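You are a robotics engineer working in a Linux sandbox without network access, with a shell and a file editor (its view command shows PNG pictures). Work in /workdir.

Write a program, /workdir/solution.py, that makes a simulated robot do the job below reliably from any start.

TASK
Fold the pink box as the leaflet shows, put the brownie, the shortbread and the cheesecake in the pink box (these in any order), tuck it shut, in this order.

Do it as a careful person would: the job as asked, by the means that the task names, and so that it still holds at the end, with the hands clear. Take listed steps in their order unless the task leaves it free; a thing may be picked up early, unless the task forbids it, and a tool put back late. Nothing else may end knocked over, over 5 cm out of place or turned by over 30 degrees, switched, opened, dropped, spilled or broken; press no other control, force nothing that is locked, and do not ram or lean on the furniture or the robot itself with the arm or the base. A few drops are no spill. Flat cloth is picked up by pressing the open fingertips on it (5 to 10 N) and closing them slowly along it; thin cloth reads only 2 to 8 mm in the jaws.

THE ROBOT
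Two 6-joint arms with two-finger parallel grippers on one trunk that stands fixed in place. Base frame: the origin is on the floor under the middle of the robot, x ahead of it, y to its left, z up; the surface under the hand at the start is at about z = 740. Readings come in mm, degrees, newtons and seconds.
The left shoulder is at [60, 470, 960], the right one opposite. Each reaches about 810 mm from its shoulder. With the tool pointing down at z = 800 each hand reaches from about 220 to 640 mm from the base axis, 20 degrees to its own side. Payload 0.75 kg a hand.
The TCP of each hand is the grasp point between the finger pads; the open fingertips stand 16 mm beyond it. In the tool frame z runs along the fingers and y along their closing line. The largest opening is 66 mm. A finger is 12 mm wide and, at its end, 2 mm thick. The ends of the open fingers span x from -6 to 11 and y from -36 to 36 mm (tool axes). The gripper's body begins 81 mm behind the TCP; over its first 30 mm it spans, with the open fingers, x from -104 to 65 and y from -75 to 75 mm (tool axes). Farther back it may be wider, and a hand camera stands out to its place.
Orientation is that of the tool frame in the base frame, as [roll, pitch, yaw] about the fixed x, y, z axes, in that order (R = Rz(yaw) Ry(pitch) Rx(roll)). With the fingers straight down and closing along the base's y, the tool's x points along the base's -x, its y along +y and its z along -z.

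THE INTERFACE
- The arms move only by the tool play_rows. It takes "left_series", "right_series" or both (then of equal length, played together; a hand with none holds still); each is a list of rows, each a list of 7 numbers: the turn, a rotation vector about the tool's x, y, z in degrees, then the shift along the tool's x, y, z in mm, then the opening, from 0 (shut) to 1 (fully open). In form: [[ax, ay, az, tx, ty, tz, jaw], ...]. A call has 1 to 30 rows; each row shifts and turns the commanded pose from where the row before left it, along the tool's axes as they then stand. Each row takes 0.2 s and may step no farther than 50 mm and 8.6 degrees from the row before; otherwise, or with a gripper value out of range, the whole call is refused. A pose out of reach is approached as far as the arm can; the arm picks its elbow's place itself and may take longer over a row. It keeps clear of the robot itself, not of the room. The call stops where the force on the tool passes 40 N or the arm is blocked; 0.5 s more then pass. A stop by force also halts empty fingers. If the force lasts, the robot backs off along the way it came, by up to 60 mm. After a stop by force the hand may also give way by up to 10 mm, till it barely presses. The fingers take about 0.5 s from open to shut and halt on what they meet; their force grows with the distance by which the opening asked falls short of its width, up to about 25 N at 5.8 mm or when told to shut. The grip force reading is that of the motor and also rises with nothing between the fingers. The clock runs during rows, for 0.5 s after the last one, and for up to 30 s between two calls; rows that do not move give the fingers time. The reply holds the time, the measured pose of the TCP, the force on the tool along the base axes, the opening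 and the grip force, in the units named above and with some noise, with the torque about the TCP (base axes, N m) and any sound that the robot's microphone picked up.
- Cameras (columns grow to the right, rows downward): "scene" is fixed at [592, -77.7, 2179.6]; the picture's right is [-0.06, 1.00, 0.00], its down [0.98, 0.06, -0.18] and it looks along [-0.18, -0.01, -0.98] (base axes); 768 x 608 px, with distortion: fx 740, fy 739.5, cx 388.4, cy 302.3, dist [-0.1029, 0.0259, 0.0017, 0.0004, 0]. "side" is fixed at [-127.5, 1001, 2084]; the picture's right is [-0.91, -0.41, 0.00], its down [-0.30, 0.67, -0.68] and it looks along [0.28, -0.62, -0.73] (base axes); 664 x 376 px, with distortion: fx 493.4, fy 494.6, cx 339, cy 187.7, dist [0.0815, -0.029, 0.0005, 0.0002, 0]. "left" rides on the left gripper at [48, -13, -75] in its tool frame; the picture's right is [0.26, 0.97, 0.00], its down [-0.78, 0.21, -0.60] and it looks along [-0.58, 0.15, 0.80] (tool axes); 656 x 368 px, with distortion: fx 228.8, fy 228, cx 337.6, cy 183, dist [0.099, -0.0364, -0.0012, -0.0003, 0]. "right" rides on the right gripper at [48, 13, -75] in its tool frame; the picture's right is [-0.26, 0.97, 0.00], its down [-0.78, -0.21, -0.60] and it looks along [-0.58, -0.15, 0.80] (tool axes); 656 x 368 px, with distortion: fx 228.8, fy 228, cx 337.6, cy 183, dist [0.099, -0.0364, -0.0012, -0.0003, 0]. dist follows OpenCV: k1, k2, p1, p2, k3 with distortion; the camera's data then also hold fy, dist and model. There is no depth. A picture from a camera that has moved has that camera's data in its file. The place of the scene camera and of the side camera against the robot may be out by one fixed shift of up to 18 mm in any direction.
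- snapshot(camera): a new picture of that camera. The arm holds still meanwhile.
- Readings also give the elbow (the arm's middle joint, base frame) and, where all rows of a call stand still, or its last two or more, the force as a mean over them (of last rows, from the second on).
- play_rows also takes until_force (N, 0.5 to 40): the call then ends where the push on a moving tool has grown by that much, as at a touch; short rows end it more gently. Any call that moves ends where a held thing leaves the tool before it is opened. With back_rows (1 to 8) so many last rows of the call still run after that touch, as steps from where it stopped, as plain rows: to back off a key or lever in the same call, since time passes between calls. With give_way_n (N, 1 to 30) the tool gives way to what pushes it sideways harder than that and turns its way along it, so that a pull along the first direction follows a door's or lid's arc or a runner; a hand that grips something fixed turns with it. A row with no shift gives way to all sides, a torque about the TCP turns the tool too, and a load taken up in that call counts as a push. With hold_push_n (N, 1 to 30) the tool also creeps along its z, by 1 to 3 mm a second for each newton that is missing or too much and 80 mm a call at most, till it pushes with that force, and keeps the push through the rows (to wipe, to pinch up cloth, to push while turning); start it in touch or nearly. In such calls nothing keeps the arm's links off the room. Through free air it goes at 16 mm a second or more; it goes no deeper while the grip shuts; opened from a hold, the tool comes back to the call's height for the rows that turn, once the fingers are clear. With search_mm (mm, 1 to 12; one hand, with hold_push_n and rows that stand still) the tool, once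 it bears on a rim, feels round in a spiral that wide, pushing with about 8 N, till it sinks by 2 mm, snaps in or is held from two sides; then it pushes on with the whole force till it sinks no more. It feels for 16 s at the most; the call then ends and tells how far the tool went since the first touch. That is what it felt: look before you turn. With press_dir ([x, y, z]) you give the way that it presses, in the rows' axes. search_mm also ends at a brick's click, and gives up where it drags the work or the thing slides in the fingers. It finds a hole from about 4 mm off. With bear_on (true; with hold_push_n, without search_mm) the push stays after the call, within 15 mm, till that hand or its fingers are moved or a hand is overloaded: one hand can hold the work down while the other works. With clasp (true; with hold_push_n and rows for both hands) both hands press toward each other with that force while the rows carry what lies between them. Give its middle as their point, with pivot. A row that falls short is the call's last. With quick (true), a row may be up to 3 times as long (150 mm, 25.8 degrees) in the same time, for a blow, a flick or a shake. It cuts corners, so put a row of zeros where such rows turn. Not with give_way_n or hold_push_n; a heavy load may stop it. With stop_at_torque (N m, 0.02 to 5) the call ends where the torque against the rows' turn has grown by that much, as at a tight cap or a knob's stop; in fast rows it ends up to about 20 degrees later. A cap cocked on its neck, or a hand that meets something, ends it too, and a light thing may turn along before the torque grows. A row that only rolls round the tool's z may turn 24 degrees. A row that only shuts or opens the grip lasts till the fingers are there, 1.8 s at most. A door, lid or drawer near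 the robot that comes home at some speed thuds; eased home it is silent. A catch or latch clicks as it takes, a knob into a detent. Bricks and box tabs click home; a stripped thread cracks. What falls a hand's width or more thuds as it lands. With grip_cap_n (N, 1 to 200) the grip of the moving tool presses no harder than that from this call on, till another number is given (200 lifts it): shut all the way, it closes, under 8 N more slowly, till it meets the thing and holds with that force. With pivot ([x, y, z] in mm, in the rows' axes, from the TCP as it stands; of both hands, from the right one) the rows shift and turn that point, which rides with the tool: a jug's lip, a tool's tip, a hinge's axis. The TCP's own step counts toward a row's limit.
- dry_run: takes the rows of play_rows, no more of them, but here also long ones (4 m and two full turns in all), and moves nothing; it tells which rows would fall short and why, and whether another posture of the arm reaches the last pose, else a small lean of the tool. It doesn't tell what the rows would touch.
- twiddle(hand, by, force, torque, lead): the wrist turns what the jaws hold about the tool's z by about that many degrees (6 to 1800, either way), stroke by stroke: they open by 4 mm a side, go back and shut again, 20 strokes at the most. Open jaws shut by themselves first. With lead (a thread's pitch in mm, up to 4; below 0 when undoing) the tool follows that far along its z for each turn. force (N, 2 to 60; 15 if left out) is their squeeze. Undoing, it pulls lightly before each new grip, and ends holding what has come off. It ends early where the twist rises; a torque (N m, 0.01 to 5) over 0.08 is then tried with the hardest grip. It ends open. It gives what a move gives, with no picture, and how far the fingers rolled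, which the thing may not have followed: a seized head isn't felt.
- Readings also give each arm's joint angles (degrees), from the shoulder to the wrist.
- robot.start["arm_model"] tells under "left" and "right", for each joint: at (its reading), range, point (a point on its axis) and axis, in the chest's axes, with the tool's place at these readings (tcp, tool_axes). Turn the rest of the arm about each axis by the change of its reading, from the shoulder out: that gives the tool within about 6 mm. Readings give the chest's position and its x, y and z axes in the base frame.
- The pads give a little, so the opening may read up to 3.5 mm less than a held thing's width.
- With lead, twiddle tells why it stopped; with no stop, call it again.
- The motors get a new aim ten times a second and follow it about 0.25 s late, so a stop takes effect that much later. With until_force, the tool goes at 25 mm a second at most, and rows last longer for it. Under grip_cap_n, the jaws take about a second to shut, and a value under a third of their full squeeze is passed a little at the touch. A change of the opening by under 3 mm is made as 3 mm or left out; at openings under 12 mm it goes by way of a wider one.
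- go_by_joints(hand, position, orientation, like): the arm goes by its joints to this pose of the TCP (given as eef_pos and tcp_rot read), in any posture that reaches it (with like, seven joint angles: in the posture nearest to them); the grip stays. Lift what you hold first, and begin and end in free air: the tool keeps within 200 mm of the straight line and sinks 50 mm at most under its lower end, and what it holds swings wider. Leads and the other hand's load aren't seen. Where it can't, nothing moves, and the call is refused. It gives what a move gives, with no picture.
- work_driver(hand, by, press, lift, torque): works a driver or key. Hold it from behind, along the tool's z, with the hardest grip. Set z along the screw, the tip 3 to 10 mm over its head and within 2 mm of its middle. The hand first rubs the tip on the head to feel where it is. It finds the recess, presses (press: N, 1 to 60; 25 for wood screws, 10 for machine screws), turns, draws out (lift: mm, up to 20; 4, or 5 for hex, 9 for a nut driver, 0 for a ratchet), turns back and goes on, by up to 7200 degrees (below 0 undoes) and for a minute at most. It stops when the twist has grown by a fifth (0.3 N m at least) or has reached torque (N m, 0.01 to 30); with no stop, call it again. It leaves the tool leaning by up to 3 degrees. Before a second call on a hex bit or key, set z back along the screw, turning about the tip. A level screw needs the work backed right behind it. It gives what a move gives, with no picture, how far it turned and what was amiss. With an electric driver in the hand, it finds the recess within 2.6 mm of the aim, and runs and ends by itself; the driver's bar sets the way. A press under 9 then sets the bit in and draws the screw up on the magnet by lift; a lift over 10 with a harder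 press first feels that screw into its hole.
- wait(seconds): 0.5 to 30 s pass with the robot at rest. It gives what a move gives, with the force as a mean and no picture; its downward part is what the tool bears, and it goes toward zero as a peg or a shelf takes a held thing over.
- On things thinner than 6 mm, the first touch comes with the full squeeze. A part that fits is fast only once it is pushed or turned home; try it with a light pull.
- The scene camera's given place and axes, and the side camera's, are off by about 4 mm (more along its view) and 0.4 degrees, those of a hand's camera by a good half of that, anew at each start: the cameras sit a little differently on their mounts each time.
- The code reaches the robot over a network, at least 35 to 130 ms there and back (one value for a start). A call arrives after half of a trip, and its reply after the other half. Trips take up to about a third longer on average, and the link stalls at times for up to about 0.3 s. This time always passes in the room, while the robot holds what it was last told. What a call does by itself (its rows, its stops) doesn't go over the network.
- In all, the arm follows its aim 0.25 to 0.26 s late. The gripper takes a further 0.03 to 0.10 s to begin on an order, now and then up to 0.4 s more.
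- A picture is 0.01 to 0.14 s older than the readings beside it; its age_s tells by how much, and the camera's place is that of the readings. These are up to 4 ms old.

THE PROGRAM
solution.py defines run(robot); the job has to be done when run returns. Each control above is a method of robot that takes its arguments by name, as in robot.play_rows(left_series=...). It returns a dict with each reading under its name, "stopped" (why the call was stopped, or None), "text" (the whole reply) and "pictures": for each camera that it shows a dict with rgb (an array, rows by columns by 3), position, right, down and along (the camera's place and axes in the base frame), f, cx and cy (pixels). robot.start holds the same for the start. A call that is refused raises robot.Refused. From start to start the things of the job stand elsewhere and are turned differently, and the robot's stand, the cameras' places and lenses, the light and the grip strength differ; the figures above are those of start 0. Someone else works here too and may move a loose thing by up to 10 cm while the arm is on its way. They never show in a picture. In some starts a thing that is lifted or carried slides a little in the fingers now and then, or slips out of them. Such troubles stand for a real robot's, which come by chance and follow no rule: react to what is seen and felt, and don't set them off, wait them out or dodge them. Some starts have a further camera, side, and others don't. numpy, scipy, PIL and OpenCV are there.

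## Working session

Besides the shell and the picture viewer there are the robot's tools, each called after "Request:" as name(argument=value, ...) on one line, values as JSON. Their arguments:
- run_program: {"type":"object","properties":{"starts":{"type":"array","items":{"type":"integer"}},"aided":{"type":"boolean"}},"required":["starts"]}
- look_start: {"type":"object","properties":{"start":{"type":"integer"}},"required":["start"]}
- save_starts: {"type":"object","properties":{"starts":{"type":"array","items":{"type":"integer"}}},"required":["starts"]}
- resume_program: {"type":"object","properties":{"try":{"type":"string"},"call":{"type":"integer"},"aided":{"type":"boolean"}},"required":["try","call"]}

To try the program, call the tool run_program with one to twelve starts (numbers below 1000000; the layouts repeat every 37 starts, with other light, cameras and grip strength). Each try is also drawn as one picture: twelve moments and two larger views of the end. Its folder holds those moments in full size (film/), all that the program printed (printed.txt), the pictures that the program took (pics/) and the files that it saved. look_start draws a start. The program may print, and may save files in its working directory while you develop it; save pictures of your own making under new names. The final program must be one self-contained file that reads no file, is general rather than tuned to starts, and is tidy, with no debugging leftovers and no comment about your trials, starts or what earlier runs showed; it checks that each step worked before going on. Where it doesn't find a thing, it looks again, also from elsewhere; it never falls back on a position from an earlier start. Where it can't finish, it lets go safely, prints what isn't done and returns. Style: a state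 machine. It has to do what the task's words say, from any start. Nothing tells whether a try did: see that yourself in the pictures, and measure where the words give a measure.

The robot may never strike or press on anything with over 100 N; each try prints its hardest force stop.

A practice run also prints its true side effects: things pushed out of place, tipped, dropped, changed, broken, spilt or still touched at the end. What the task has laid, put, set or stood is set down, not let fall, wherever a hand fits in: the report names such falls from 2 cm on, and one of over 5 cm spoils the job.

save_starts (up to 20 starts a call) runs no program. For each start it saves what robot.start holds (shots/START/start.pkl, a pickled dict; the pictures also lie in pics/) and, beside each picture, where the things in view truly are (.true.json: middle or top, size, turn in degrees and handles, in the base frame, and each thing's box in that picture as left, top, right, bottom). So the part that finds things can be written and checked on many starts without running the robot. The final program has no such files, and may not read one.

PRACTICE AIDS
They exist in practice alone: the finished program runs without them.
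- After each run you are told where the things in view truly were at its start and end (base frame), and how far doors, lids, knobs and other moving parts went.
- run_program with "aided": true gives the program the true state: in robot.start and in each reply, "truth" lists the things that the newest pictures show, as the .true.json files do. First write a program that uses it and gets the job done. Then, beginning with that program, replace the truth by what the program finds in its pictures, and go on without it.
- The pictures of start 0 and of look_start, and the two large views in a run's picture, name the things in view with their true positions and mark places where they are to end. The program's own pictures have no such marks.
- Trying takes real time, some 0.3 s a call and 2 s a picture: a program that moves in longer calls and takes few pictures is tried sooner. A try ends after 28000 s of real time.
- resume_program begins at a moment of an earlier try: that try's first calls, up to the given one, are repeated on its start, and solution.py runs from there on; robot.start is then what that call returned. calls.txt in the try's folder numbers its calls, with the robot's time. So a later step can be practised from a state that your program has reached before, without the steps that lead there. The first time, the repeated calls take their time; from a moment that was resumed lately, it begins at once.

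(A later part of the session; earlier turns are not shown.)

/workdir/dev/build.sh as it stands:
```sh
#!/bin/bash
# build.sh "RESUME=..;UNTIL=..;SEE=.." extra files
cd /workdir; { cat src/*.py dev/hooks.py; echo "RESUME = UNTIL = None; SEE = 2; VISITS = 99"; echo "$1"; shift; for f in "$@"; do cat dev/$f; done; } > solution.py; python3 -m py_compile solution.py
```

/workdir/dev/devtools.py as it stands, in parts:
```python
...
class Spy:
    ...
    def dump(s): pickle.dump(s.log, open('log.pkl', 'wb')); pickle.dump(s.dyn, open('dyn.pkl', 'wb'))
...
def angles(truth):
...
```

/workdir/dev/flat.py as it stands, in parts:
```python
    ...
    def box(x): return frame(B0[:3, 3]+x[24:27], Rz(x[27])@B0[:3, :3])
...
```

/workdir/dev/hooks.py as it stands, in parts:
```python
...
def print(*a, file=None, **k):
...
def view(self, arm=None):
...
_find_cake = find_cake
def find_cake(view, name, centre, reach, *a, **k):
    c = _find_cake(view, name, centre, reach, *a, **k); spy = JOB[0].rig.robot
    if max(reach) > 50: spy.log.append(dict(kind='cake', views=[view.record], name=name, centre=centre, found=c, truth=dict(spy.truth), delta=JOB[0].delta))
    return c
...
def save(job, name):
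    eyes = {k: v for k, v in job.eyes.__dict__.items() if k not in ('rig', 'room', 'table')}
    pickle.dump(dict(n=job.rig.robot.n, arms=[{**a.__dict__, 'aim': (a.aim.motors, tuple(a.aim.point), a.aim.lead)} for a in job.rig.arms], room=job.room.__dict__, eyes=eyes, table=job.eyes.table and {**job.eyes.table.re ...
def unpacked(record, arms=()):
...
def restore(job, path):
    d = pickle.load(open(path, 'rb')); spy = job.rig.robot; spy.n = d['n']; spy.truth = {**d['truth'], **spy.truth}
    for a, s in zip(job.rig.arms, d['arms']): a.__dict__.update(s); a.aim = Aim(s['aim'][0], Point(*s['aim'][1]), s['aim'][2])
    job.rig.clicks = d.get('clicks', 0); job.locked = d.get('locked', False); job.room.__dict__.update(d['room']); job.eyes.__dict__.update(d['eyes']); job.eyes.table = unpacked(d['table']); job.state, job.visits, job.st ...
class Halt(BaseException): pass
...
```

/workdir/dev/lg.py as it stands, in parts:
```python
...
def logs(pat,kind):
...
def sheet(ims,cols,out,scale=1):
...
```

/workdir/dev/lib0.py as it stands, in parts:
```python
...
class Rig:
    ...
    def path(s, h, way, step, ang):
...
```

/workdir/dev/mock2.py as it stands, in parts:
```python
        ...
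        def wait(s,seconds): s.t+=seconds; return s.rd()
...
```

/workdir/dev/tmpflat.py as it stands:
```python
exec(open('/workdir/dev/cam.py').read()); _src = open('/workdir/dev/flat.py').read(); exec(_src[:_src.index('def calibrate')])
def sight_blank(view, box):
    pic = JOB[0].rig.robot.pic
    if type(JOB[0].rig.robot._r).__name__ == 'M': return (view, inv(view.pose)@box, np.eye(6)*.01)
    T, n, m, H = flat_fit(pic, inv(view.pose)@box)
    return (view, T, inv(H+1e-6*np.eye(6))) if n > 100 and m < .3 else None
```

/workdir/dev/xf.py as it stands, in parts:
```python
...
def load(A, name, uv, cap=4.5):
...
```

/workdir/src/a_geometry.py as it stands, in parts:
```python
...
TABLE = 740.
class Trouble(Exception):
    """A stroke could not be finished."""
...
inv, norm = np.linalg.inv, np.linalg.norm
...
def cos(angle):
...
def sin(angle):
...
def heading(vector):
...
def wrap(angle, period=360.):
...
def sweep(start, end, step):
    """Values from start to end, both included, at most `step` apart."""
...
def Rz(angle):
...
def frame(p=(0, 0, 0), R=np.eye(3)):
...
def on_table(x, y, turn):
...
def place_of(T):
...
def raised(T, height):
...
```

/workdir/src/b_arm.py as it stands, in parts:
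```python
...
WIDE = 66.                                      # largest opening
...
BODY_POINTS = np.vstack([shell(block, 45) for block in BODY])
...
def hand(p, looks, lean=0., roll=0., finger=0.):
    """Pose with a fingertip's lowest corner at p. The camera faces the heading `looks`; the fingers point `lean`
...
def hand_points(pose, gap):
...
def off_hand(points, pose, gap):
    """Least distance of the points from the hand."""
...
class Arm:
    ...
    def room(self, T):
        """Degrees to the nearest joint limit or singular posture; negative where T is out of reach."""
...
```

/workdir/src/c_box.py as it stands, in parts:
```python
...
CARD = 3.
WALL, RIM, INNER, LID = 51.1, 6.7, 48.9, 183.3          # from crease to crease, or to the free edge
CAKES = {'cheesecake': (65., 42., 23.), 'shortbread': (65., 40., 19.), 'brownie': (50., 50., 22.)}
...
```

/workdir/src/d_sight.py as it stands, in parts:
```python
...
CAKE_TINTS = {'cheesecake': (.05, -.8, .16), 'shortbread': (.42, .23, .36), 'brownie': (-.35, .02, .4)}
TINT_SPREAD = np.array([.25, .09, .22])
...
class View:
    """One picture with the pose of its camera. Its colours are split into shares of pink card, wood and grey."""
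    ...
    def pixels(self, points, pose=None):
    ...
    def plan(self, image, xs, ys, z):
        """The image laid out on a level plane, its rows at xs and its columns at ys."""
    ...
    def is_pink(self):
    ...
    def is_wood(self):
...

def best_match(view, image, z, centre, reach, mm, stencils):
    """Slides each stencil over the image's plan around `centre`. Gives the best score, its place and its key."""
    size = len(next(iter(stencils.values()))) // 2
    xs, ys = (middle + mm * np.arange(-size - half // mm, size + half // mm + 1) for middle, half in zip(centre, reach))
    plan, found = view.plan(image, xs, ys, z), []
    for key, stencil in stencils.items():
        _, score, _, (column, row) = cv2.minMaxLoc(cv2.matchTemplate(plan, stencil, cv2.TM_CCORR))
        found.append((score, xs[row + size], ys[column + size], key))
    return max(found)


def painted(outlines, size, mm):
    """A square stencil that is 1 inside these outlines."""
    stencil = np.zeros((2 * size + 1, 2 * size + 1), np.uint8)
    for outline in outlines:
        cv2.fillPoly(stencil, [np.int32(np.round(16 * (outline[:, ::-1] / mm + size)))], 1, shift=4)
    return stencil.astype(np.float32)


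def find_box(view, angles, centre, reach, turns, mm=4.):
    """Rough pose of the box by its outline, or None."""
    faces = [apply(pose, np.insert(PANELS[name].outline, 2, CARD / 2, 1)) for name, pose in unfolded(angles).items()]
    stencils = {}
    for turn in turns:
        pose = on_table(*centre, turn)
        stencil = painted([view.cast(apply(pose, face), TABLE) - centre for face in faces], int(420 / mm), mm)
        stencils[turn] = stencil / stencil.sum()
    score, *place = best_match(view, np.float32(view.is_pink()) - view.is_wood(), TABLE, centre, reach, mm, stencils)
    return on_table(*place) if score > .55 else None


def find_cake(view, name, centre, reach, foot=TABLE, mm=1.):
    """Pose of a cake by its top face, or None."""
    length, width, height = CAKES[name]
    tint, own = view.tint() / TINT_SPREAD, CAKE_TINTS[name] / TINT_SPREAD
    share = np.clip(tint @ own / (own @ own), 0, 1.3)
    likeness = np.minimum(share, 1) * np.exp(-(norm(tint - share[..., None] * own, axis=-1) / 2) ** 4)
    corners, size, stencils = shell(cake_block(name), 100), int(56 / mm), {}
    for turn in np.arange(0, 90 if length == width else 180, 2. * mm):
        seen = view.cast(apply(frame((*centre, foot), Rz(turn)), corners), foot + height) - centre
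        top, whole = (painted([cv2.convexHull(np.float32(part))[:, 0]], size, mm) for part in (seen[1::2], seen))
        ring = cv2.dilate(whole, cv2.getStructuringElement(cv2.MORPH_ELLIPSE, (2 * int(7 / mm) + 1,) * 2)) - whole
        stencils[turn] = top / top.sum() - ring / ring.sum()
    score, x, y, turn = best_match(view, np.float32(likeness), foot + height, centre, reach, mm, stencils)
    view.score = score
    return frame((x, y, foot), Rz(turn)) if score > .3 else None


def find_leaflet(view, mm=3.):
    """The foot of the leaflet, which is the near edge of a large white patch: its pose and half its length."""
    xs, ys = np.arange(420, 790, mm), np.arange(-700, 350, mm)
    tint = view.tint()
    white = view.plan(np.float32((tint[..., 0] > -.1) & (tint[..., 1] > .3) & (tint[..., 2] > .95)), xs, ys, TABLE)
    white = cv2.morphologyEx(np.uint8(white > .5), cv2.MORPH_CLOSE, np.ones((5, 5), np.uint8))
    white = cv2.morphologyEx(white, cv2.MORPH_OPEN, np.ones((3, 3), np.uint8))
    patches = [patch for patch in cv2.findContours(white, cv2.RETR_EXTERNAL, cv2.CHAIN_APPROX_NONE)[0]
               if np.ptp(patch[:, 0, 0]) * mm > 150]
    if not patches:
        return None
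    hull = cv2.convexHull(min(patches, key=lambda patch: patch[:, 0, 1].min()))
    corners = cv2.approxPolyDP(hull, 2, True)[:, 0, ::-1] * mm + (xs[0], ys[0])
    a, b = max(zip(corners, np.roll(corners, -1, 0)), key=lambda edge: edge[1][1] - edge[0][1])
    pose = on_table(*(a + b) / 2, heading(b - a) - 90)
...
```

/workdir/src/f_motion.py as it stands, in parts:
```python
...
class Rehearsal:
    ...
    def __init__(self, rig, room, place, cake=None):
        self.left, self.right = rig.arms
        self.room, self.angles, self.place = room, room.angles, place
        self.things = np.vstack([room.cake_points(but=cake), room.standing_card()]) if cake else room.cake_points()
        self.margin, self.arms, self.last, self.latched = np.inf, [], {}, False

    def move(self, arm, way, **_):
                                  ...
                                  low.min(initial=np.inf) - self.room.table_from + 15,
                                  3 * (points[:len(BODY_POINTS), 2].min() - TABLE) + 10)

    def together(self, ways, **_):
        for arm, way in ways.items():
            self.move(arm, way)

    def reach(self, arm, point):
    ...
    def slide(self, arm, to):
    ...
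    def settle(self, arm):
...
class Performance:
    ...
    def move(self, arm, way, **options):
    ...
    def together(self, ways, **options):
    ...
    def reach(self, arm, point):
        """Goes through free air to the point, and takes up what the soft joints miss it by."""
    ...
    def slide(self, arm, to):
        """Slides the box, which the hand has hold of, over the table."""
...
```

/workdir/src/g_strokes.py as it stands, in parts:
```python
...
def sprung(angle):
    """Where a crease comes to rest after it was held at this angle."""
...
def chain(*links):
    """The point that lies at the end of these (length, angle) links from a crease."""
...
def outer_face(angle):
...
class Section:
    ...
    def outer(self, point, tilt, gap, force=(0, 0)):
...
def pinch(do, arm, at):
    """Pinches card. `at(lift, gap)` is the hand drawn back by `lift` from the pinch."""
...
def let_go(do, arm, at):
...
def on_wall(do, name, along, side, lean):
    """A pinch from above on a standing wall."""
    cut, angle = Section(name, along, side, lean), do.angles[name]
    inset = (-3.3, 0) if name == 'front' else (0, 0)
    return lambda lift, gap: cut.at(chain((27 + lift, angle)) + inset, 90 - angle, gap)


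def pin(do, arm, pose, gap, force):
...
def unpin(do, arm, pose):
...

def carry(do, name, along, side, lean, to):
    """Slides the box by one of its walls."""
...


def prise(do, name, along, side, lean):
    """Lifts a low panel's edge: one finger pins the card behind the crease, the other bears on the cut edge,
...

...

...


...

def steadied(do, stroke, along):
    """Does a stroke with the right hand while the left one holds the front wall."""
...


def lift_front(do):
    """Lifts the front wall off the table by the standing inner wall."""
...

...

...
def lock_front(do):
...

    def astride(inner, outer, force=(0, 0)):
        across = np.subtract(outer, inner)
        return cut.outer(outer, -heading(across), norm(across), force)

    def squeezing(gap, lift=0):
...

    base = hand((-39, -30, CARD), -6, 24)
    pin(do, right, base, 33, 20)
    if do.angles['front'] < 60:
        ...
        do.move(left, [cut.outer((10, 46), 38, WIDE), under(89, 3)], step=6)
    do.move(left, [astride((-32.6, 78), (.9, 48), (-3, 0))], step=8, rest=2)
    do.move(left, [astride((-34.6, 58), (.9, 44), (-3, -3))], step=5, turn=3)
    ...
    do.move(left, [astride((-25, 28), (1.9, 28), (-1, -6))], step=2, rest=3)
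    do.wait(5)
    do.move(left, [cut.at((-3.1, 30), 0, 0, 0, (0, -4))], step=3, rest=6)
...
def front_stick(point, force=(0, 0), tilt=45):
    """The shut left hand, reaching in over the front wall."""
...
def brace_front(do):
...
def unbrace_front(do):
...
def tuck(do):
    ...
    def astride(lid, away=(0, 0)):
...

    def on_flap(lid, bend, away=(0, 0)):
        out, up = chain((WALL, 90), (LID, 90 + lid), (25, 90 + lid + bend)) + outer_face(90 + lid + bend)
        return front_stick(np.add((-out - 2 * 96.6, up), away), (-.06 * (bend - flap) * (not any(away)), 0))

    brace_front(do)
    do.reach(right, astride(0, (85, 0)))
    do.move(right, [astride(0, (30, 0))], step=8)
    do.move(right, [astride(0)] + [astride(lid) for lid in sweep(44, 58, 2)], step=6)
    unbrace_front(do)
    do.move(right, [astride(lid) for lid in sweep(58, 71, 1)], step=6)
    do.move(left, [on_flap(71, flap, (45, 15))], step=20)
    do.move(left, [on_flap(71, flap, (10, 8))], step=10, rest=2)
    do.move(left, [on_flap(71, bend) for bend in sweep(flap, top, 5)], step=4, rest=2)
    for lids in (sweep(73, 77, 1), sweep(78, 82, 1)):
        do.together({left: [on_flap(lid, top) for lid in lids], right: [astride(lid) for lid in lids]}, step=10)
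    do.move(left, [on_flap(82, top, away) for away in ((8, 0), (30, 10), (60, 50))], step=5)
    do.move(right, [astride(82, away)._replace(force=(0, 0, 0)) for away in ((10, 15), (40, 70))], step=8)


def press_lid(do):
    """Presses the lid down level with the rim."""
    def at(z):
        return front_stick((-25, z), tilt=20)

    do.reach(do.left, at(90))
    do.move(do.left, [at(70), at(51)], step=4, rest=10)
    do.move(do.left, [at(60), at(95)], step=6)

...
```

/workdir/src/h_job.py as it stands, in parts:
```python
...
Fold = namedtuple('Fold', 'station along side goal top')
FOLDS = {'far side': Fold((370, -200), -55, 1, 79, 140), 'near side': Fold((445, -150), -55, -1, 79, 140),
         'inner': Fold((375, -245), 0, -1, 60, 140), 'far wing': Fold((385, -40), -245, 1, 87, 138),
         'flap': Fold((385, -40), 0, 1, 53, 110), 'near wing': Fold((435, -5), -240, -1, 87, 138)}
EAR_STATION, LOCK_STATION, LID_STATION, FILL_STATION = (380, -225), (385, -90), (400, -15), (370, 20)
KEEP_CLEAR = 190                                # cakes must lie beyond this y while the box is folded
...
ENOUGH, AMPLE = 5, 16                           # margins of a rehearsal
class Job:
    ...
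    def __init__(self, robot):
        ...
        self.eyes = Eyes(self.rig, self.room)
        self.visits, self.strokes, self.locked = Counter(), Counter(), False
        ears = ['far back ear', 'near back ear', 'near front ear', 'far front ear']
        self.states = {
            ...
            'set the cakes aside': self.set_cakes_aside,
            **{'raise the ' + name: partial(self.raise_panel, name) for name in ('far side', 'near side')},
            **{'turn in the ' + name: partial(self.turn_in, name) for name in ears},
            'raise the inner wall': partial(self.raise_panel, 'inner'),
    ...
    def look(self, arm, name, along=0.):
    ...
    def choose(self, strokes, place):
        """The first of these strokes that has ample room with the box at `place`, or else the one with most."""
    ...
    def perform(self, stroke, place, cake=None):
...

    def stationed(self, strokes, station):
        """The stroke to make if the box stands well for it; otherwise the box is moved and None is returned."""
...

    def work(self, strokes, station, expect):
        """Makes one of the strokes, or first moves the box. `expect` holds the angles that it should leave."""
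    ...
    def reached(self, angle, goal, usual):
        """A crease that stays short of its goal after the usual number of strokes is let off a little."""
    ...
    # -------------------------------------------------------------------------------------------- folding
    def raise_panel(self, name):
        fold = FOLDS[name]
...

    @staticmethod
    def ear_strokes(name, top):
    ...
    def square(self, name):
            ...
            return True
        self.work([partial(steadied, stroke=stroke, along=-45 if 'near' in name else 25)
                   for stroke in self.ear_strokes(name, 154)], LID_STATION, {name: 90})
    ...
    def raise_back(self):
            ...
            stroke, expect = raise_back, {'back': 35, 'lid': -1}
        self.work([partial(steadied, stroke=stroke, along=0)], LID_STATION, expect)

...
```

```bash
cd /workdir; ls runs/082_start10/ck_* | tr '\n' ' ' | sed 's#runs/082_start10/##g'; python3 dev/sh.py 082_start10 | cut -c1-420
```

```text
ck_1016.pkl ck_1031.pkl ck_1048.pkl ck_1066.pkl ck_1081.pkl ck_1099.pkl ck_1115.pkl ck_1126.pkl ck_1132.pkl ck_1149.pkl ck_1164.pkl ck_1178.pkl ck_119.pkl ck_1192.pkl ck_1207.pkl ck_1223.pkl ck_1237.pkl ck_1252.pkl ck_1266.pkl ck_1271.pkl ck_1287.pkl ck_1304.pkl ck_1319.pkl ck_132.pkl ck_1335.pkl ck_1349.pkl ck_1355.pkl ck_1370.pkl ck_1393.pkl ck_1400.pkl ck_1422.pkl ck_1429.pkl ck_1452.pkl ck_1474.pkl ck_148.pkl ck_1481.pkl ck_1488.pkl ck_1504.pkl ck_1554.pkl ck_1561.pkl ck_1568.pkl ck_1573.pkl ck_1579.pkl ck_1585.pkl ck_1591.pkl ck_1597.pkl ck_1611.pkl ck_162.pkl ck_1622.pkl ck_1647.pkl ck_1655.pkl ck_1678.pkl ck_1686.pkl ck_1713.pkl ck_1721.pkl ck_1747.pkl ck_1774.pkl ck_178.pkl ck_1804.pkl ck_1829.pkl ck_1858.pkl ck_1883.pkl ck_1912.pkl ck_193.pkl ck_1939.pkl ck_1964.pkl ck_1977.pkl ck_208.pkl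 ck_221.pkl ck_234.pkl ck_249.pkl ck_264.pkl ck_282.pkl ck_299.pkl ck_3.pkl ck_314.pkl ck_329.pkl ck_347.pkl ck_353.pkl ck_367.pkl ck_385.pkl ck_403.pkl ck_409.pkl ck_424.pkl ck_43.pkl ck_439.pkl ck_444.pkl ck_457.pkl ck_462.pkl ck_477.pkl ck_483.pkl ck_499.pkl ck_505.pkl ck_524.pkl ck_541.pkl ck_547.pkl ck_563.pkl ck_600.pkl ck_64.pkl ck_664.pkl ck_694.pkl ck_725.pkl ck_742.pkl ck_76.pkl ck_807.pkl ck_843.pkl ck_860.pkl ck_924.pkl ck_931.pkl ck_947.pkl ck_95.pkl ck_966.pkl ck_983.pkl ck_999.pkl ## 082_start10 
cal [8, 8] [0.4 0.4 -0.4 -2.1 1.6 -1.7] [1 0.2 -0.3 -1.2 -0.2 1.6]; delta [0 2 0]; 
cake shortbread [451.0, 130.0, 749.0] 0 err [-3 1 0]; >47 move_cake m69; sees 53 shortbread True 0.73 [0 -1] true [3 -1 -0.5] w 56.1; sees 59 shortbread True 0.33 [2 0] true [5 0 1.5] w 34.5; cake shortbread [444.0, 209.0, 749.0] 0 err [-3 2 0]; cake brownie [332.0, 63.0, 751.0] 0 err [15 -10 -14]; >68 move_cake m41; sees 74 brownie False 0.56 [-16 9] true [-15 10 0] w 66.0; T: the brownie is no longer there; cake br
[344 -246 110] FS=0; >125 drag m86; [361 -206 106] FS=0; >138 drag m96; [357 -207 105] FS=0; >154 drag m96; [355 -206 105] FS=0; >168 drag m96; [369 -205 104] FS=0; >184 drag m96; [358 -209 102] FS=0; >199 drag m95; [362 -202 101] FS=0; >214 drag m96; [360 -204 100] FS=0; >227 drag m96; [360 -204 100] FS=0; >240 drag m96; [363 -204 100] FS=0; >255 drag m96; [357 -205 99] FS=0; >270 drag m95; [366 -199 98] FS=0; >288 
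[368 -208 98] NS=1; >358 carry m29; [432 -151 90] NS=1; >373 prise m42; [448 -152 90] NS=19; >391 scoop m28; [440 -148 90] NS=81 nfe=-1; 
[440 -148 90] fbe=-1; >415 carry m20; [381 -224 90] fbe=-1; >429 turn_ear m63; [385 -218 87] fbe=82; 
[385 -218 87] nbe=-1; >449 turn_ear m16; [379 -208 92] nbe=79; 
[379 -208 92] nfe=-1; >468 turn_ear m14; [374 -212 89] nfe=82; 
[374 -212 89] ffe=-1; >489 turn_ear m36; [380 -212 90] ffe=83; 
[380 -212 90] IW=-0; >511 prise m37; [380 -223 92] IW=17; >530 scoop m28; [375 -222 91] RIM=3 IW=61; 
[375 -222 91] FW=1; >554 carry m24; [406 -80 90] FW=1; >570 lock_front m14; T: the inner wall did not roll over; [399 -83 92] FW=50 RIM=17 IW=76; >607 lock_front m6; [407 -100 93] FW=53; >671 lock_front m6; T: the inner wall did not roll over; [410 -97 92] FW=52; >701 lock_front m10; T: the inner wall did not roll over; [405 -101 94] FW=55 FS=77 NS=77; >732 carry m30; [412 -93 90] FW=55; >749 lock_front m17; [414 -10
[400 -92 88] fw=0; >938 carry m40; [390 -42 90] fw=0; >953 prise m29; [385 -41 89] fw=15; >972 scoop m28; [362 -38 87] fw=16; >989 scoop m36; T: the far wing slipped out of the pinch; [357 -36 85] fw=16; >1005 scoop m41; [332 -32 83] fw=17; >1022 carry m33; [388 -36 90] fw=17; >1037 scoop m22; [361 -33 87] fw=18; >1054 scoop m37; [337 -31 86] fw=18; >1072 carry m17; [388 -39 89] fw=18; >1087 scoop m23; [358 -36 87] f
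[355 -41 87] FL=0; >1137 prise m54; [357 -28 87] FL=3; >1154 prise m55; [356 -9 88] FL=12; >1169 scoop m58; [364 18 88] FL=14; >1183 carry m26; [389 -39 90] FL=14; >1197 scoop m79; T: the flap slipped out of the pinch; [390 -21 90] FL=15; >1212 scoop m78; [396 8 90] FL=14; >1228 carry m40; [387 -36 91] FL=14; >1242 scoop m79; [382 -36 91] FL=42; >1257 scoop m79; [377 -38 92] FL=63; 
[377 -38 92] nw=1; >1277 carry m34; [435 -5 90] nw=1; >1293 prise m52; [448 -6 91] nw=24; >1310 scoop m38; [449 -9 90] nw=69; >1325 flatten m66; [454 -6 91] nw=86; >1341 flatten m60; [456 -5 91] nw=95; 
[456 -5 91] nbe=78; >1361 carry m52; [405 -17 90] nbe=78; >1377 turn_ear m66; [406 -19 90] RIM=77 IW=102 nbe=92; 
[406 -19 90] fbe=81; >1406 turn_ear m32; [406 -17 90] RIM=75 IW=104 fbe=91; 
[406 -17 90] LID=-0; >1434 lift_lid m67; [406 -15 90] RIM=73 IW=106 BW=10 LID=-1; >1458 raise_back m82; [407 -2 90] FW=83 RIM=47 IW=71 BW=31 LID=-2 FL=61 FS=85 NS=85; 
[407 -2 90] FW=58 RIM=43 ffe=85 nfe=85; T: the front wall has come open; [407 -2 90] FW=58; >1494 carry m50; [412 -89 91] FW=56; >1511 lock_front m15; !! 1551 ['heard: click, click']; [404 -104 89] FW=90 RIM=80 IW=99 FS=89 ffe=90 NS=89 nfe=90; 
[404 -104 89] fw=89; 
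[404 -104 89] FL=61; 
[404 -104 89] nw=95; 
[404 -104 89] nbe=91; 
[404 -104 89] fbe=91; 
[404 -104 89] LID=-2; 
[404 -104 89]; >1603 carry m36; T: the left hand missed the card; [410 -81 85]; >1616 carry m47; [369 19 89] RIM=78 IW=101; cake cheesecake [541.0, 265.0, 751.0] 0 err [-3 2 -1]; >1632 move_cake m14; sees 1636 cheesecake True 0.82 [0 -1] true [3 -2 -0.5] w 57.6; sees 1644 cheesecake False 0.25 False true [0.7 0.5 -1.5] w 36.3; [369 19 89]; cake cheesecake [407.0, 50.0, 754.0] 0 err [-1.7 0.5 1 ]; 
[369 19 89]; cake shortbread [444.0, 209.0, 749.0] 0 err [-3 1 0]; >1665 move_cake m15; sees 1667 shortbread True 0.82 [-1 -1] true [3 -1 -0.5] w 57.0; sees 1675 shortbread False 0.18 False true [0.7 0.7 0.5] w 36.0; [369 19 89]; cake shortbread [329.0, 53.0, 752.0] 0 err [-1.7 1.3 1 ]; 
[369 19 89]; cake brownie [341.0, 246.0, 751.0] 0 err [-4 0 0]; >1696 move_cake m35; sees 1702 brownie True 0.54 [0 -1] true [4 0 0] w 66.0; sees 1710 brownie True 0.38 [-3 -2] true [0.4 -2 0 ] w 44.4; [369 19 89]; cake brownie [361.0, -12.0, 754.0] 0 err [-1.4 0 1 ]; 
[369 19 90] FL=61; >1726 bend_lid m48; [370 17 90] BW=52 LID=49 FL=61 fbe=89 nbe=88; >1754 tuck m43; !! 1772 ['stopped in row 5 (left hand): the force on the tool passed its limit at 40 N (the readings are from after the stop); the commanded pose is n']; T: stopped in row 5 (left hand): the force on the tool passed its limit at 40 N (the readings are from after the stop); [376 10 88] BW=48 LID=47 FL=64; >1781 tuck m3
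```

```bash
cd /workdir; cat > /tmp/e1.py <<'E'
import sys; sys.path.insert(0,'/workdir/dev'); from ed import *
# ---- strokes
cut(G,'def carry(do','def prise(','''def carry(do, arm, name, along, side, lean, to):
    """Slides the box by one of its walls."""
    at = on_wall(do, name, along, side, lean)
    pinch(do, arm, at)
    do.slide(arm, to)
    let_go(do, arm, at)


''')
sub(G,'''    inset = (-3.3, 0) if name == 'front' else (0, 0)
    return lambda lift, gap: cut.at(chain((27 + lift, angle)) + inset, 90 - angle, gap)''','''    return lambda lift, gap: cut.at(chain((27 + lift, angle)), 90 - angle, gap)''')
cut(G,'def steadied(','def lift_front','''def steadied(do, stroke, across):
    """Does a stroke with the right hand while the left one holds the base down."""
    pose = hand((22, across, CARD), 180, 24)
    pin(do, do.left, pose, WIDE, 16)
    stroke(do)
    unpin(do, do.left, pose)
    do.move(do.left, [raised(pose, 70)])


''')
sub(G,'''    def astride(inner, outer, force=(0, 0)):
        across = np.subtract(outer, inner)
        return cut.outer(outer, -heading(across), norm(across), force)
''','''    def rolling(bend):
        """One fingertip stays low behind the front wall while the other one takes the inner wall round."""
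        rim, low, push = (np.interp(bend, (64, 106, 140), part) for part in ((3, 8, 18), (36, 35, 29), (2, 4, 6)))
        across = (2, low) - chain((WALL, 89), (RIM, 89 + rim), (34, 89 + bend)) - outer_face(89 + bend)
        return cut.outer((2, low), max(0, -heading(across)), norm(across), (-2, -push))
''')
cut(G,'    do.move(left, [astride((-32.6, 78)','    do.wait(5)','''    do.move(left, [cut.outer((2, z), 54, WIDE, (-2, 0)) for z in (45, 36)], step=4, turn=4, rest=2)
    do.move(left, [rolling(bend) for bend in sweep(max(55, min(bent, 110) - 10), 146, 5)], step=4, turn=3, rest=3)
''')
sub(G,'''    base = hand((-39, -30, CARD), -6, 24)
''','''    base, bent = hand((-39, -30, CARD), -6, 24), do.angles['rim'] + do.angles['inner']
''')
cut(G,'    def on_flap(lid, bend','def press_lid','''    def on_flap(lid, bend, away=(0, 0)):
        out, up = chain((WALL, 90), (LID, 90 + lid), (33, 90 + lid + bend)) + outer_face(90 + lid + bend)
        return front_stick(np.add((-out - 2 * 96.6, up), away), (-.05 * (bend - flap) * (not any(away)), 0))

    def lower(lids, step):
        do.move(right, [astride(lid) for lid in lids], step=step)
        do.settle(right)

    brace_front(do)
    do.reach(right, astride(0, (85, 0)))
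    do.move(right, [astride(0, (30, 0))], step=8)
    lower([0, *sweep(44, 58, 2)], 6)
    unbrace_front(do)
    lower(sweep(58, 71, 1), 6)
    do.move(left, [on_flap(71, flap, (45, 15))], step=20)
    do.move(left, [on_flap(71, flap, (10, 8))], step=10, rest=2)
    do.settle(left)
    do.move(left, [on_flap(71, bend) for bend in sweep(flap, top, 5)], step=4, rest=2)
    lids = sweep(72, 78, 1)
    do.together({left: [on_flap(lid, top) for lid in lids], right: [astride(lid) for lid in lids]}, step=10)
    lower([78], 6)
    lower(sweep(79, 83, 1), 6)
    do.move(left, [on_flap(78, top, away) for away in ((6, 2), (28, 14), (60, 50))], step=5)
    do.move(right, [astride(83, away)._replace(force=(0, 0, 0)) for away in ((10, 15), (40, 70))], step=8)


''')
# ---- rehearsal: the two hands keep clear of each other
sub(F,'''        self.left, self.right = rig.arms
        self.room, self.angles, self.place = room, room.angles, place
''','''        self.left, self.right = rig.arms
        self.room, self.angles, self.place, self.other = room, room.angles, place, rig.other
''')
sub(F,'''                                  3 * (points[:len(BODY_POINTS), 2].min() - TABLE) + 10)
''','''                                  3 * (points[:len(BODY_POINTS), 2].min() - TABLE) + 10)
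            if self.other(arm) in self.last:
                other = self.last[self.other(arm)]
                self.margin = min(self.margin, off_hand(hand_points(other.pose, other.gap), point.pose, gap))
''')
# ---- job
cut(H,"FOLDS = {","EAR_STATION","""FOLDS = {'far side': Fold((325, -200), -55, 1, 79, 140), 'near side': Fold((460, -200), -55, -1, 79, 140),
         'inner': Fold((362, -290), 0, -1, 60, 140), 'far wing': Fold((345, -20), -245, 1, 87, 138),
         'flap': Fold((365, -25), 0, 1, 53, 110), 'near wing': Fold((460, -30), -240, -1, 87, 138)}
""")
sub(H,"""            **{'raise the ' + name: partial(self.raise_panel, name) for name in ('far side', 'near side')},
""","""            'raise the first side wall': partial(self.raise_side, 0),
            'raise the second side wall': partial(self.raise_side, 1),
""")
sub(H,"""        self.visits, self.strokes, self.locked = Counter(), Counter(), False
""","""        self.visits, self.strokes, self.locked, self.sides = Counter(), Counter(), False, ['far side', 'near side']
""")
cut(H,"    def stationed(","    def work(",'''    def walls(self):
        return [name for name in self.sides if self.room.angles[name] > 60]

    def stationed(self, strokes, station):
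        """The stroke to make if the box stands well for it; otherwise the box is moved and None is returned.
        The box can be turned only by a wall."""
        margin, stroke = self.choose(strokes, self.room.box)
        turn = 90 if self.walls() else place_of(self.room.box)[2]
        astray = place_of(self.room.box) - (*station, turn)
        if margin >= ENOUGH and norm(astray[:2]) < (45 if margin >= AMPLE else 35) and abs(wrap(astray[2])) < 9:
            return stroke
        best = (-np.inf, None)
        for shift in sorted(product(range(-72, 73, 12), repeat=2), key=norm):
            place = on_table(*np.add(station, shift), turn)
            if AMPLE - norm(shift) / 8 > best[0]:
                best = max(best, (min(AMPLE, self.choose(strokes, place)[0]) - norm(shift) / 8, place),
                           key=lambda choice: choice[0])
        astray = place_of(inv(best[1]) @ self.room.box)
        if abs(astray[2]) < 8 and norm(astray[:2]) < (25 if margin >= ENOUGH else 7) and margin > -3:
            return stroke
        self.move_box(best[1])
        return None

    def move_box(self, to):
        flat = self.room.angles['back'] < 15
        ways = [partial(carry, arm=arm, name=name, along=along, side=FOLDS[name].side * arm.side, lean=lean, to=to)
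                for arm in self.rig.arms[::-1 if flat else 1] for name in sorted(self.walls())[::-1]
                for lean in (0, 12, 25) for along in ((-40, -65, 0) if flat else (30,))]
        if flat:
            shifted = frame(to[:3, 3], self.room.box[:3, :3])
            ways += [partial(drag, spot=spot, looks=looks, lean=lean, to=shifted)
                     for lean, looks in ((0, -90), (20, -30), (35, -45)) for spot in ((-50, -15), (-50, 25))]
        margin, stroke = self.choose(ways, self.room.box)
        if margin < -3:
            raise Trouble('the box cannot be moved')
        self.perform(stroke, self.room.box)

''')
cut(H,"    def raise_panel(","    @staticmethod",'''    def raise_side(self, rank):
        """The side wall that the arm reaches better as the blank lies comes first."""
        if not self.strokes:
            self.sides.sort(reverse=place_of(self.room.box)[2] > 96)
        return self.raise_panel(self.sides[rank])

    def raise_panel(self, name):
        fold = FOLDS[name]
        self.look(self.right, name, fold.along)
        angle = self.room.angles[name] + (self.room.angles['rim'] if name == 'inner' else 0)
        if angle > 45 and self.reached(angle, fold.goal, 4):
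            return True
        where = dict(name=name, along=fold.along, side=fold.side)
        if angle < (17 if self.strokes[self.state] < 3 else 11):
            strokes, expect = [partial(prise, **where)], {name: 22}
        elif 'wing' in name and angle > 55:
            strokes, expect = [partial(flatten, **where)], {name: 90}
        else:
            strokes = [partial(scoop, slant=slant, top=fold.top, **where) for slant in (32, 43, 55)]
            expect = {'inner': 60, 'rim': 4} if name == 'inner' else {name: sprung(fold.top) - 2}
        self.work([partial(stroke, lean=lean) for stroke in strokes for lean in (0, 8, 16)], fold.station, expect)

''')
sub(H,"""partial(steadied, stroke=stroke, along=-45 if 'near' in name else 25)""","""partial(steadied, stroke=stroke, across=-42 if 'near' in name else 42)""")
sub(H,"""partial(steadied, stroke=stroke, along=0)""","""partial(steadied, stroke=stroke, across=0)""")
sub(K,"locked=job.locked,","locked=job.locked, sides=job.sides,")
sub(K,"job.locked = d.get('locked', False);","job.locked = d.get('locked', False); job.sides = d.get('sides', job.sides);")
sub(K,"d['state'], d['visits']","{'raise the far side': 'raise the first side wall', 'raise the near side': 'raise the second side wall'}.get(d['state'], d['state']), d['visits']")
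E
python3 /tmp/e1.py; grep -n "self.strokes\b" src/h_job.py; dev/build.sh "SEE=0" tmpflat.py; time python3 dev/mock2.py 16 | cut -c1-150
```

```text
23:        self.visits, self.strokes, self.locked, self.sides = Counter(), Counter(), False, ['far side', 'near side']
138:            self.strokes[self.state] += 1
145:        return angle >= goal - 2 * max(0, self.strokes[self.state] + 1 - usual)
150:        if not self.strokes:
161:        if angle < (17 if self.strokes[self.state] < 3 else 11):
192:        angles, strokes = self.room.angles, self.strokes[self.state]
280:        if down > 177 or (down > 172 and self.strokes[self.state] > 3):
#### start 16
Done: survey the table
  cal [8, 8] [0. 0. 0. 0. 0. 0.] [0. 0. 0. 0. 0. 0.]
Done: calibrate the arms
  > 44 88s move_cake left brownie 66.0 [340. 310.  30.] margin 42
  > 67 124s move_cake left cheesecake 66.0 [540. 210.  58.] margin 6
Done: set the cakes aside
  > 91 167s drag (-50, -15) -90 0 [ 325. -200.   56.] margin 59
  > 106 188s prise far side -55 1 0 margin 46
  > 124 239s scoop 32 140 far side -55 1 0 margin 19
Done: raise the first side wall
  > 147 294s carry right far side -40 1.0 0 [ 460. -200.   90.] margin 18
  > 162 323s prise near side -55 -1 0 margin 59
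  > 182 379s scoop 43 140 near side -55 -1 0 margin 27
Done: raise the second side wall
  > 208 446s carry right near side -40 -1.0 0 [ 380. -225.   90.] margin 16
  > 221 468s turn_ear far back ear 1 0 143 margin 88
Done: turn in the far back ear
  > 239 510s turn_ear near back ear 1 0 143 margin 19
Done: turn in the near back ear
  > 259 564s turn_ear near front ear -1 0 143 margin 18
Done: turn in the near front ear
  > 280 622s turn_ear far front ear -1 0 143 margin 20
Done: turn in the far front ear
  > 300 674s carry right far side -40 1.0 0 [ 362. -290.   90.] margin 85
  > 316 707s prise inner 0 -1 0 margin 62
  > 335 763s scoop 43 140 inner 0 -1 0 margin 36
Done: raise the inner wall
  > 361 831s carry right far side -65 1.0 12 [433. -90.  90.] margin 32
  > 376 865s lock_front margin 17
Done: lock the front wall
  > 469 1109s carry right near side -40 -1.0 0 [345. -20.  90.] margin 24
  > 484 1141s prise far wing -245 1 0 margin 32
  > 503 1196s scoop 32 138 far wing -245 1 0 margin 17
  > 523 1247s flatten far wing -245 1 0 margin 32
Done: raise the far wing
  > 541 1298s prise flap 0 1 0 margin 57
  > 559 1347s scoop 32 110 flap 0 1 0 margin 70
Done: raise the flap
  > 583 1404s carry right near side -40 -1.0 0 [460. -30.  90.] margin 24
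  > 599 1437s prise near wing -240 -1 0 margin 58
  > 619 1494s scoop 32 138 near wing -240 -1 0 margin 20
  > 640 1550s flatten near wing -240 -1 0 margin 65
Done: raise the near wing
  > 660 1608s carry right near side -40 -1.0 0 [400. -15.  90.] margin 50
  > 676 1639s steadied turn_ear -42 margin 7
Done: square the near back ear
  > 707 1719s steadied turn_ear 42 margin 29
Done: square the far back ear
  > 736 1793s steadied lift_lid 0 margin 44
  > 760 1853s steadied raise_back 0 margin 61
Done: raise the back wall
  > 792 1947s carry left near side 30 1.0 0 [370.  20.  90.] margin 28
  > 813 1988s move_cake left cheesecake 58.0 [ 412.   55. -180.] margin 14
Done: put in the cheesecake
  > 849 2070s move_cake left shortbread 56.0 [ 334.   55. -180.] margin 15
Done: put in the shortbread
  > 883 2140s move_cake left brownie 66.0 [365.  -8.  90.] margin 34
Done: put in the brownie
  > 912 2192s bend_lid margin 50
  > 939 2266s tuck margin 43
  > 989 2357s press_lid margin 36
Done: tuck the box shut
END None troubles 0 visits 1 1 3 4 4 3 2 2 2 4 3 5 3 5 3 2 3 3 2 2 4 calls 1002 sim 2391 real 57 cpu 57
real	0m58.360s
user	0m56.530s
sys	0m0.200s
```

```bash
cd /workdir; cat > /tmp/c1.py <<'E'
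import sys; sys.path.insert(0,'/workdir/dev'); from lg import *
R=[r for r in logs('08[0-2]*','cake') if r['views'][0]['arm']]+list(logs('08[0-2]*','sees'))
print(len(R))
from collections import Counter
print(Counter((r['run'],r['kind'],r['name']) for r in R))
pickle.dump(R,open('/tmp/cakes.pkl','wb'))
seen=set(); ims=[]
for r in R:
    t=r['truth'].get(r['name'])
    k=(r['run'],r['kind'],r['name'],tuple(np.round(np.array(t['centre'])/20)),round(r['views'][0]['pose'][2,3]/40))
    if k in seen or not r['run'].startswith('082'): continue
    seen.add(k)
    if r['name']=='brownie' or (r['kind']=='sees' and t['centre'][2]>770):
        v=unpacked(r['views'][0]); c=v.pixels(np.array(t['centre'])+r['delta']).astype(int); im=cv2.copyMakeBorder(img(r['views'][0]),100,100,100,100,0)[c[1]:c[1]+200,c[0]:c[0]+200].copy()
        cv2.putText(im,r['run'][9:]+' '+r['kind'],(2,12),0,.4,(255,255,255)); ims.append(im)
print(len(ims)); sheet(ims[:35],7,'/tmp/s.png')
E
python3 /tmp/c1.py
```

```text
306
Counter({('082_start3', 'cake', 'brownie'): 52, ('082_start16', 'cake', 'brownie'): 49, ('082_start24', 'cake', 'brownie'): 31, ('082_start16', 'sees', 'brownie'): 24, ('082_start3', 'sees', 'brownie'): 23, ('082_start24', 'sees', 'brownie'): 19, ('082_start24', 'cake', 'shortbread'): 11, ('081_start1', 'cake', 'brownie'): 9, ('082_start10', 'cake', 'brownie'): 8, ('081_start2', 'cake', 'brownie'): 7, ('082_start1', 'cake', 'brownie'): 6, ('082_start10', 'cake', 'shortbread'): 6, ('082_start10', 'cake', 'cheesecake'): 6, ('082_start24', 'sees', 'shortbread'): 6, ('082_start10', 'sees', 'brownie'): 5, ('082_start10', 'sees', 'shortbread'): 4, ('082_start10', 'sees', 'cheesecake'): 4, ('081_start1', 'cake', 'shortbread'): 3, ('081_start2', 'cake', 'cheesecake'): 3, ('081_start5', 'cake', 'cheesecake'):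 3, ('082_start1', 'cake', 'shortbread'): 3, ('082_start17', 'cake', 'brownie'): 3, ('082_start17', 'cake', 'cheesecake'): 3, ('082_start24', 'cake', 'cheesecake'): 3, ('082_start3', 'cake', 'shortbread'): 3, ('082_start1', 'sees', 'brownie'): 2, ('082_start1', 'sees', 'shortbread'): 2, ('082_start17', 'sees', 'brownie'): 2, ('082_start17', 'sees', 'cheesecake'): 2, ('082_start24', 'sees', 'cheesecake'): 2, ('082_start3', 'sees', 'shortbread'): 2})Traceback (most recent call last):
  File "/tmp/c1.py", line 15, in <module>
    cv2.putText(im,r['run'][9:]+' '+r['kind'],(2,12),0,.4,(255,255,255)); ims.append(im)
    ~~~~~~~~~~~^^^^^^^^^^^^^^^^^^^^^^^^^^^^^^^^^^^^^^^^^^^^^^^^^^^^^^^^^
cv2.error: OpenCV(4.12.0) :-1: error: (-5:Bad argument) in function 'putText'
> Overload resolution failed:
>  - Layout of the output array img is incompatible with cv::Mat
>  - Expected Ptr<cv::UMat> for argument 'img'
```

View /tmp/s.png

```text
The path /tmp/s.png does not exist. Please provide a valid path.
```

```bash
cd /workdir; sed -i "s/im=cv2.copyMakeBorder(img(r\['views'\]\[0\]),100,100,100,100,0)\[c\[1\]:c\[1\]+200,c\[0\]:c\[0\]+200\].copy()/im=cv2.getRectSubPix(img(r['views'][0]),(200,200),(float(c[0]),float(c[1])))/" /tmp/c1.py; python3 /tmp/c1.py | tail -1
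```

```text
47
```

View /tmp/s.png

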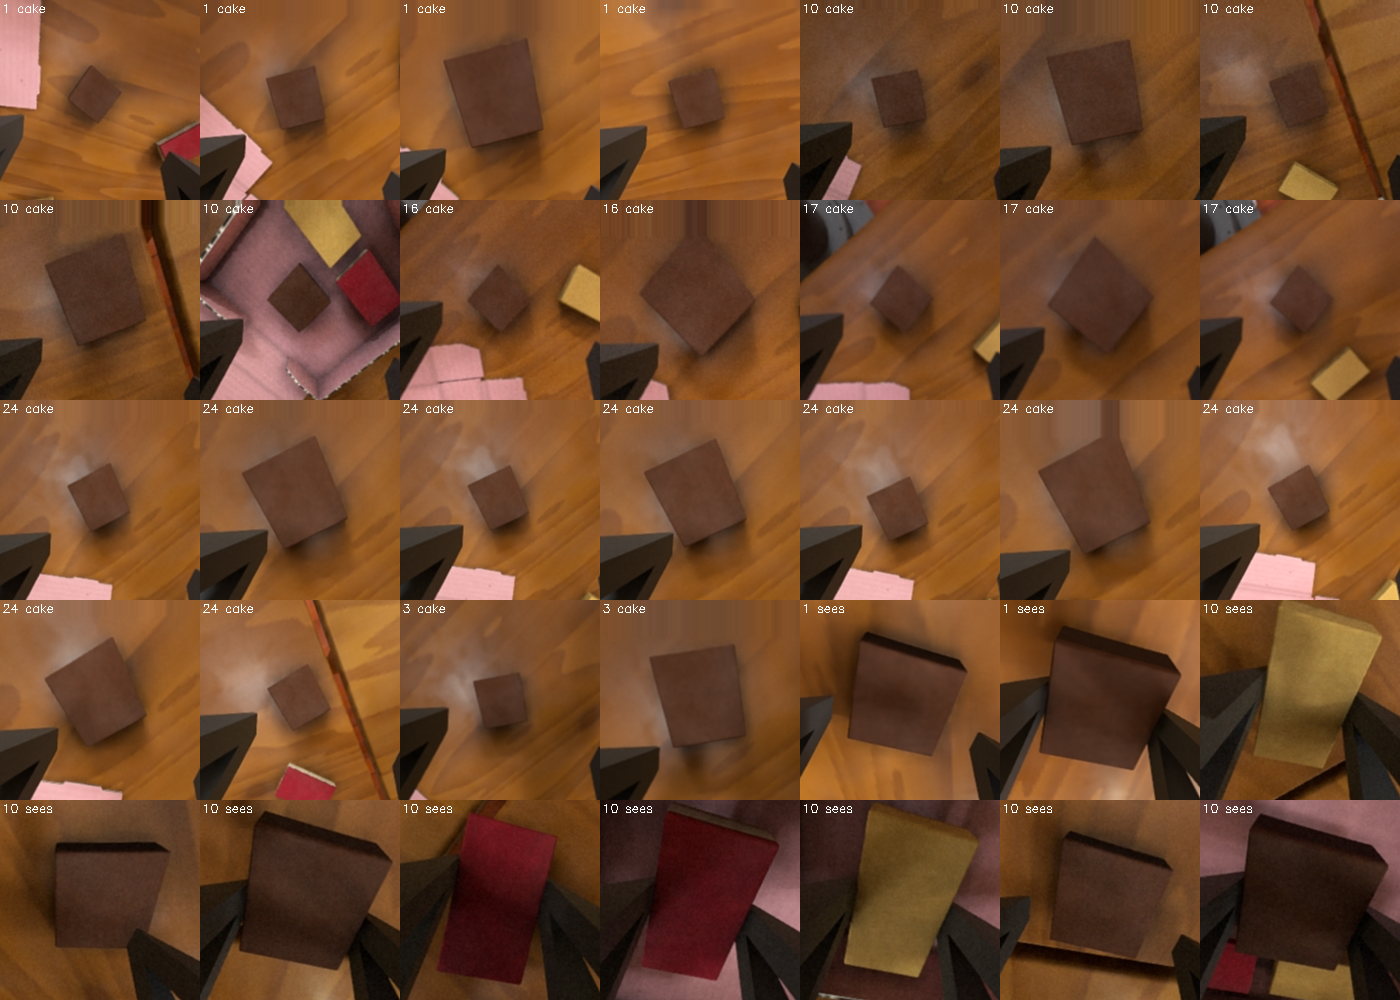

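```bash
cd /workdir; cat > /tmp/e2.py <<'E'
import sys; sys.path.insert(0,'/workdir/dev'); from ed import *
cut(D,'def best_match(','def painted','''def window(centre, reach, size, mm):
    """Where to sample a plan, so that a stencil of this half size can slide as far as `reach` from `centre`."""
    return [middle + mm * np.arange(-size - half // mm, size + half // mm + 1) for middle, half in zip(centre, reach)]


def best_match(plan, xs, ys, stencils):
    """Slides each stencil over the plan. Gives the best score, its place and its key."""
    found = []
    for key, stencil in stencils.items():
        _, score, _, (column, row) = cv2.minMaxLoc(cv2.matchTemplate(plan, stencil, cv2.TM_CCORR))
        found.append((score, xs[row + len(stencil) // 2], ys[column + len(stencil) // 2], key))
    return max(found)


def edge_field(plan, faint):
    """Two channels that tell how plainly, and which way, an edge runs through each point of a plan."""
    dx, dy = np.gradient(np.atleast_3d(plan), axis=(0, 1))
    xx, yy, xy = (cv2.GaussianBlur((a * b).sum(-1), (0, 0), .8) for a, b in ((dx, dx), (dy, dy), (dx, dy)))
    return np.dstack([xx - yy, 2 * xy]) / (xx + yy + faint ** 2)[..., None]


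''')
cut(D,"    score, *place = best_match(view","    return on_table(*place) if","""    xs, ys = window(centre, reach, int(420 / mm), mm)
    score, *place = best_match(view.plan(np.float32(view.is_pink()) - view.is_wood(), xs, ys, TABLE), xs, ys, stencils)
""")
cut(D,'def find_cake(','def find_leaflet','''def find_cake(view, name, centre, reach, foot=TABLE, mm=1.):
    """Pose of a cake by the colour and the edges of its top, or None."""
    length, width, height = CAKES[name]
    size, stencils = int(52 / mm), {}
    xs, ys = window(centre, reach, size, mm)
    tint, own = view.plan(view.tint(), xs, ys, foot + height) / TINT_SPREAD, CAKE_TINTS[name] / TINT_SPREAD
    share = np.clip(tint @ own / (own @ own), 0, 1.3)
    likeness = np.minimum(share, 1) * np.exp(-(norm(tint - share[..., None] * own, axis=-1) / 2) ** 4)
    edges = edge_field(view.plan(np.log(view.rgb + 12), xs, ys, foot + height), FAINT * mm)
    grid = mm * np.stack(np.mgrid[-size:size + 1, -size:size + 1], -1)
    for turn in np.arange(0, 90 if length == width else 180, 2. * mm):
        beyond = abs(grid @ Rz(turn)[:2, :2]) - (length / 2, width / 2)
        outside = beyond.max(-1)
        top, ring, rim = outside < -2, abs(outside - 6) < 4, np.exp(-(outside / mm) ** 2)
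        across = rim / rim.sum() * np.sign(beyond[..., 0] - beyond[..., 1])
        stencils[turn] = np.float32(np.dstack([WT * top / top.sum() - WR * ring / ring.sum(),
                                               across * cos(2 * turn), across * sin(2 * turn)]))
    score, x, y, turn = best_match(np.float32(np.dstack([likeness, edges])), xs, ys, stencils)
    view.score = score
    return frame((x, y, foot), Rz(turn)) if score > .3 else None


FAINT, WT, WR = .015, 1., .5


''')
E
python3 /tmp/e2.py; dev/build.sh "SEE=0" tmpflat.py; cat > dev/ck1.py <<'E'
import sys,json; sys.path.insert(0,'/workdir/dev'); from lg import *
R=pickle.load(open('/tmp/cakes.pkl','rb')); seen=set(); C=[]
for r in R:
    t=r['truth'].get(r['name']); k=(r['run'],r['kind'],r['name'],tuple(np.round(np.array(t['centre'])/20)),round(r['views'][0]['pose'][2,3]/40))
    if k in seen or t['centre'][2]>765 or t['tilt']>3: continue
    seen.add(k); p=np.r_[np.array(t['centre'][:2])+r['delta'][:2],t['yaw']]; foot=TABLE+3*(t['centre'][2]-CAKES[r['name']][2]/2>742)
    C.append((r['run'][2:]+r['kind'],unpacked(r['views'][0]),r['name'],p,foot)+(((120,120),2.) if r['kind']=='cake' else ((16,16),1.)))
for S in range(37):
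    st=pickle.load(open(f'/workdir/shots/{S}/start.pkl','rb')); T={t['name']:t for t in json.load(open(f'/workdir/shots/{S}/pics/000_scene.true.json'))['things']}; v=View(st['pictures']['scene'])
    for n in CAKES:
        if n in T: C.append(('S%d'%S,v,n,np.r_[T[n]['centre'][:2],T[n]['yaw']],TABLE,(260,380),3.))
def ev(show=True):
    out={}
    for tag,v,n,p,foot,reach,mm in C:
        c=G['_find_cake'](v,n,np.round(p[:2]) if mm<3 else np.array([470.,100]),reach,foot,mm); s=v.score
        e=place_of(c)-p if c is not None else np.array([999,0,0.]); e[2]=wrap(e[2],90 if n=='brownie' else 180)
        ok=norm(e[:2])<(8 if mm<3 else 32) and abs(e[2])<(5 if mm<3 else 12); out.setdefault((mm,n),[]).append((ok,s,e))
        if show and not ok: print(tag,n,'%.2f'%s,e)
    for k,l in sorted(out.items()): print(k,sum(x[0] for x in l),'/',len(l),'ok scores',np.percentile([x[1] for x in l if x[0]],[0,10,50]).round(2).tolist(),'bad',sorted(round(x[1],2) for x in l if not x[0]))
if __name__=='__main__': ev()
E
time python3 dev/ck1.py
```

```text
1_start1cake brownie 1.29 [ -4. -10.  -3.]
1_start1cake brownie 0.76 [ 36.3 -15.7   4. ]
2_start1cake brownie 1.28 [ -4. -10.  -3.]
2_start24cake brownie 1.23 [ 6.3 -7.6 -1. ]
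2_start24cake brownie 1.13 [ 0.3  0.4 -5. ]
2_start24cake shortbread 1.73 [ 16.3 -13.6   1. ]
2_start24sees brownie 0.00 [999.   0.   0.]
2_start24sees brownie 0.00 [999.   0.   0.]
2_start24sees brownie 0.00 [999.   0.   0.]
S2 shortbread 0.90 [ -75. -191.  -19.]
S9 shortbread 0.93 [ -46. -211.   71.]
S10 shortbread 0.84 [ -2. -15. -28.]
S17 shortbread 0.72 [186. -56. -31.]
S24 cheesecake 0.84 [-16.   5. -88.]
S25 cheesecake 0.83 [-86. -16.   8.]
S30 cheesecake 0.75 [ 18.   4. -71.]
S31 brownie 0.73 [-1. 27. 18.]
S33 shortbread 0.81 [ 17. -11. -32.]
S34 shortbread 0.68 [-173. -122.   50.]
(1.0, 'brownie') 7 / 10 ok scores [1.26, 1.36, 1.47] bad [0.0, 0.0, 0.0]
(1.0, 'cheesecake') 4 / 4 ok scores [1.66, 1.67, 1.72] bad []
(1.0, 'shortbread') 5 / 5 ok scores [1.68, 1.68, 1.7] bad []
(2.0, 'brownie') 32 / 37 ok scores [1.03, 1.14, 1.33] bad [0.76, 1.13, 1.23, 1.28, 1.29]
(2.0, 'cheesecake') 17 / 17 ok scores [1.54, 1.6, 1.67] bad []
(2.0, 'shortbread') 17 / 18 ok scores [1.2, 1.63, 1.72] bad [1.73]
(3.0, 'brownie') 36 / 37 ok scores [0.87, 1.04, 1.43] bad [0.73]
(3.0, 'cheesecake') 34 / 37 ok scores [0.91, 1.42, 1.61] bad [0.75, 0.83, 0.84]
(3.0, 'shortbread') 31 / 37 ok scores [1.14, 1.52, 1.78] bad [0.68, 0.72, 0.81, 0.84, 0.9, 0.93]
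real	0m46.891s
user	0m42.410s
sys	0m1.370s
```

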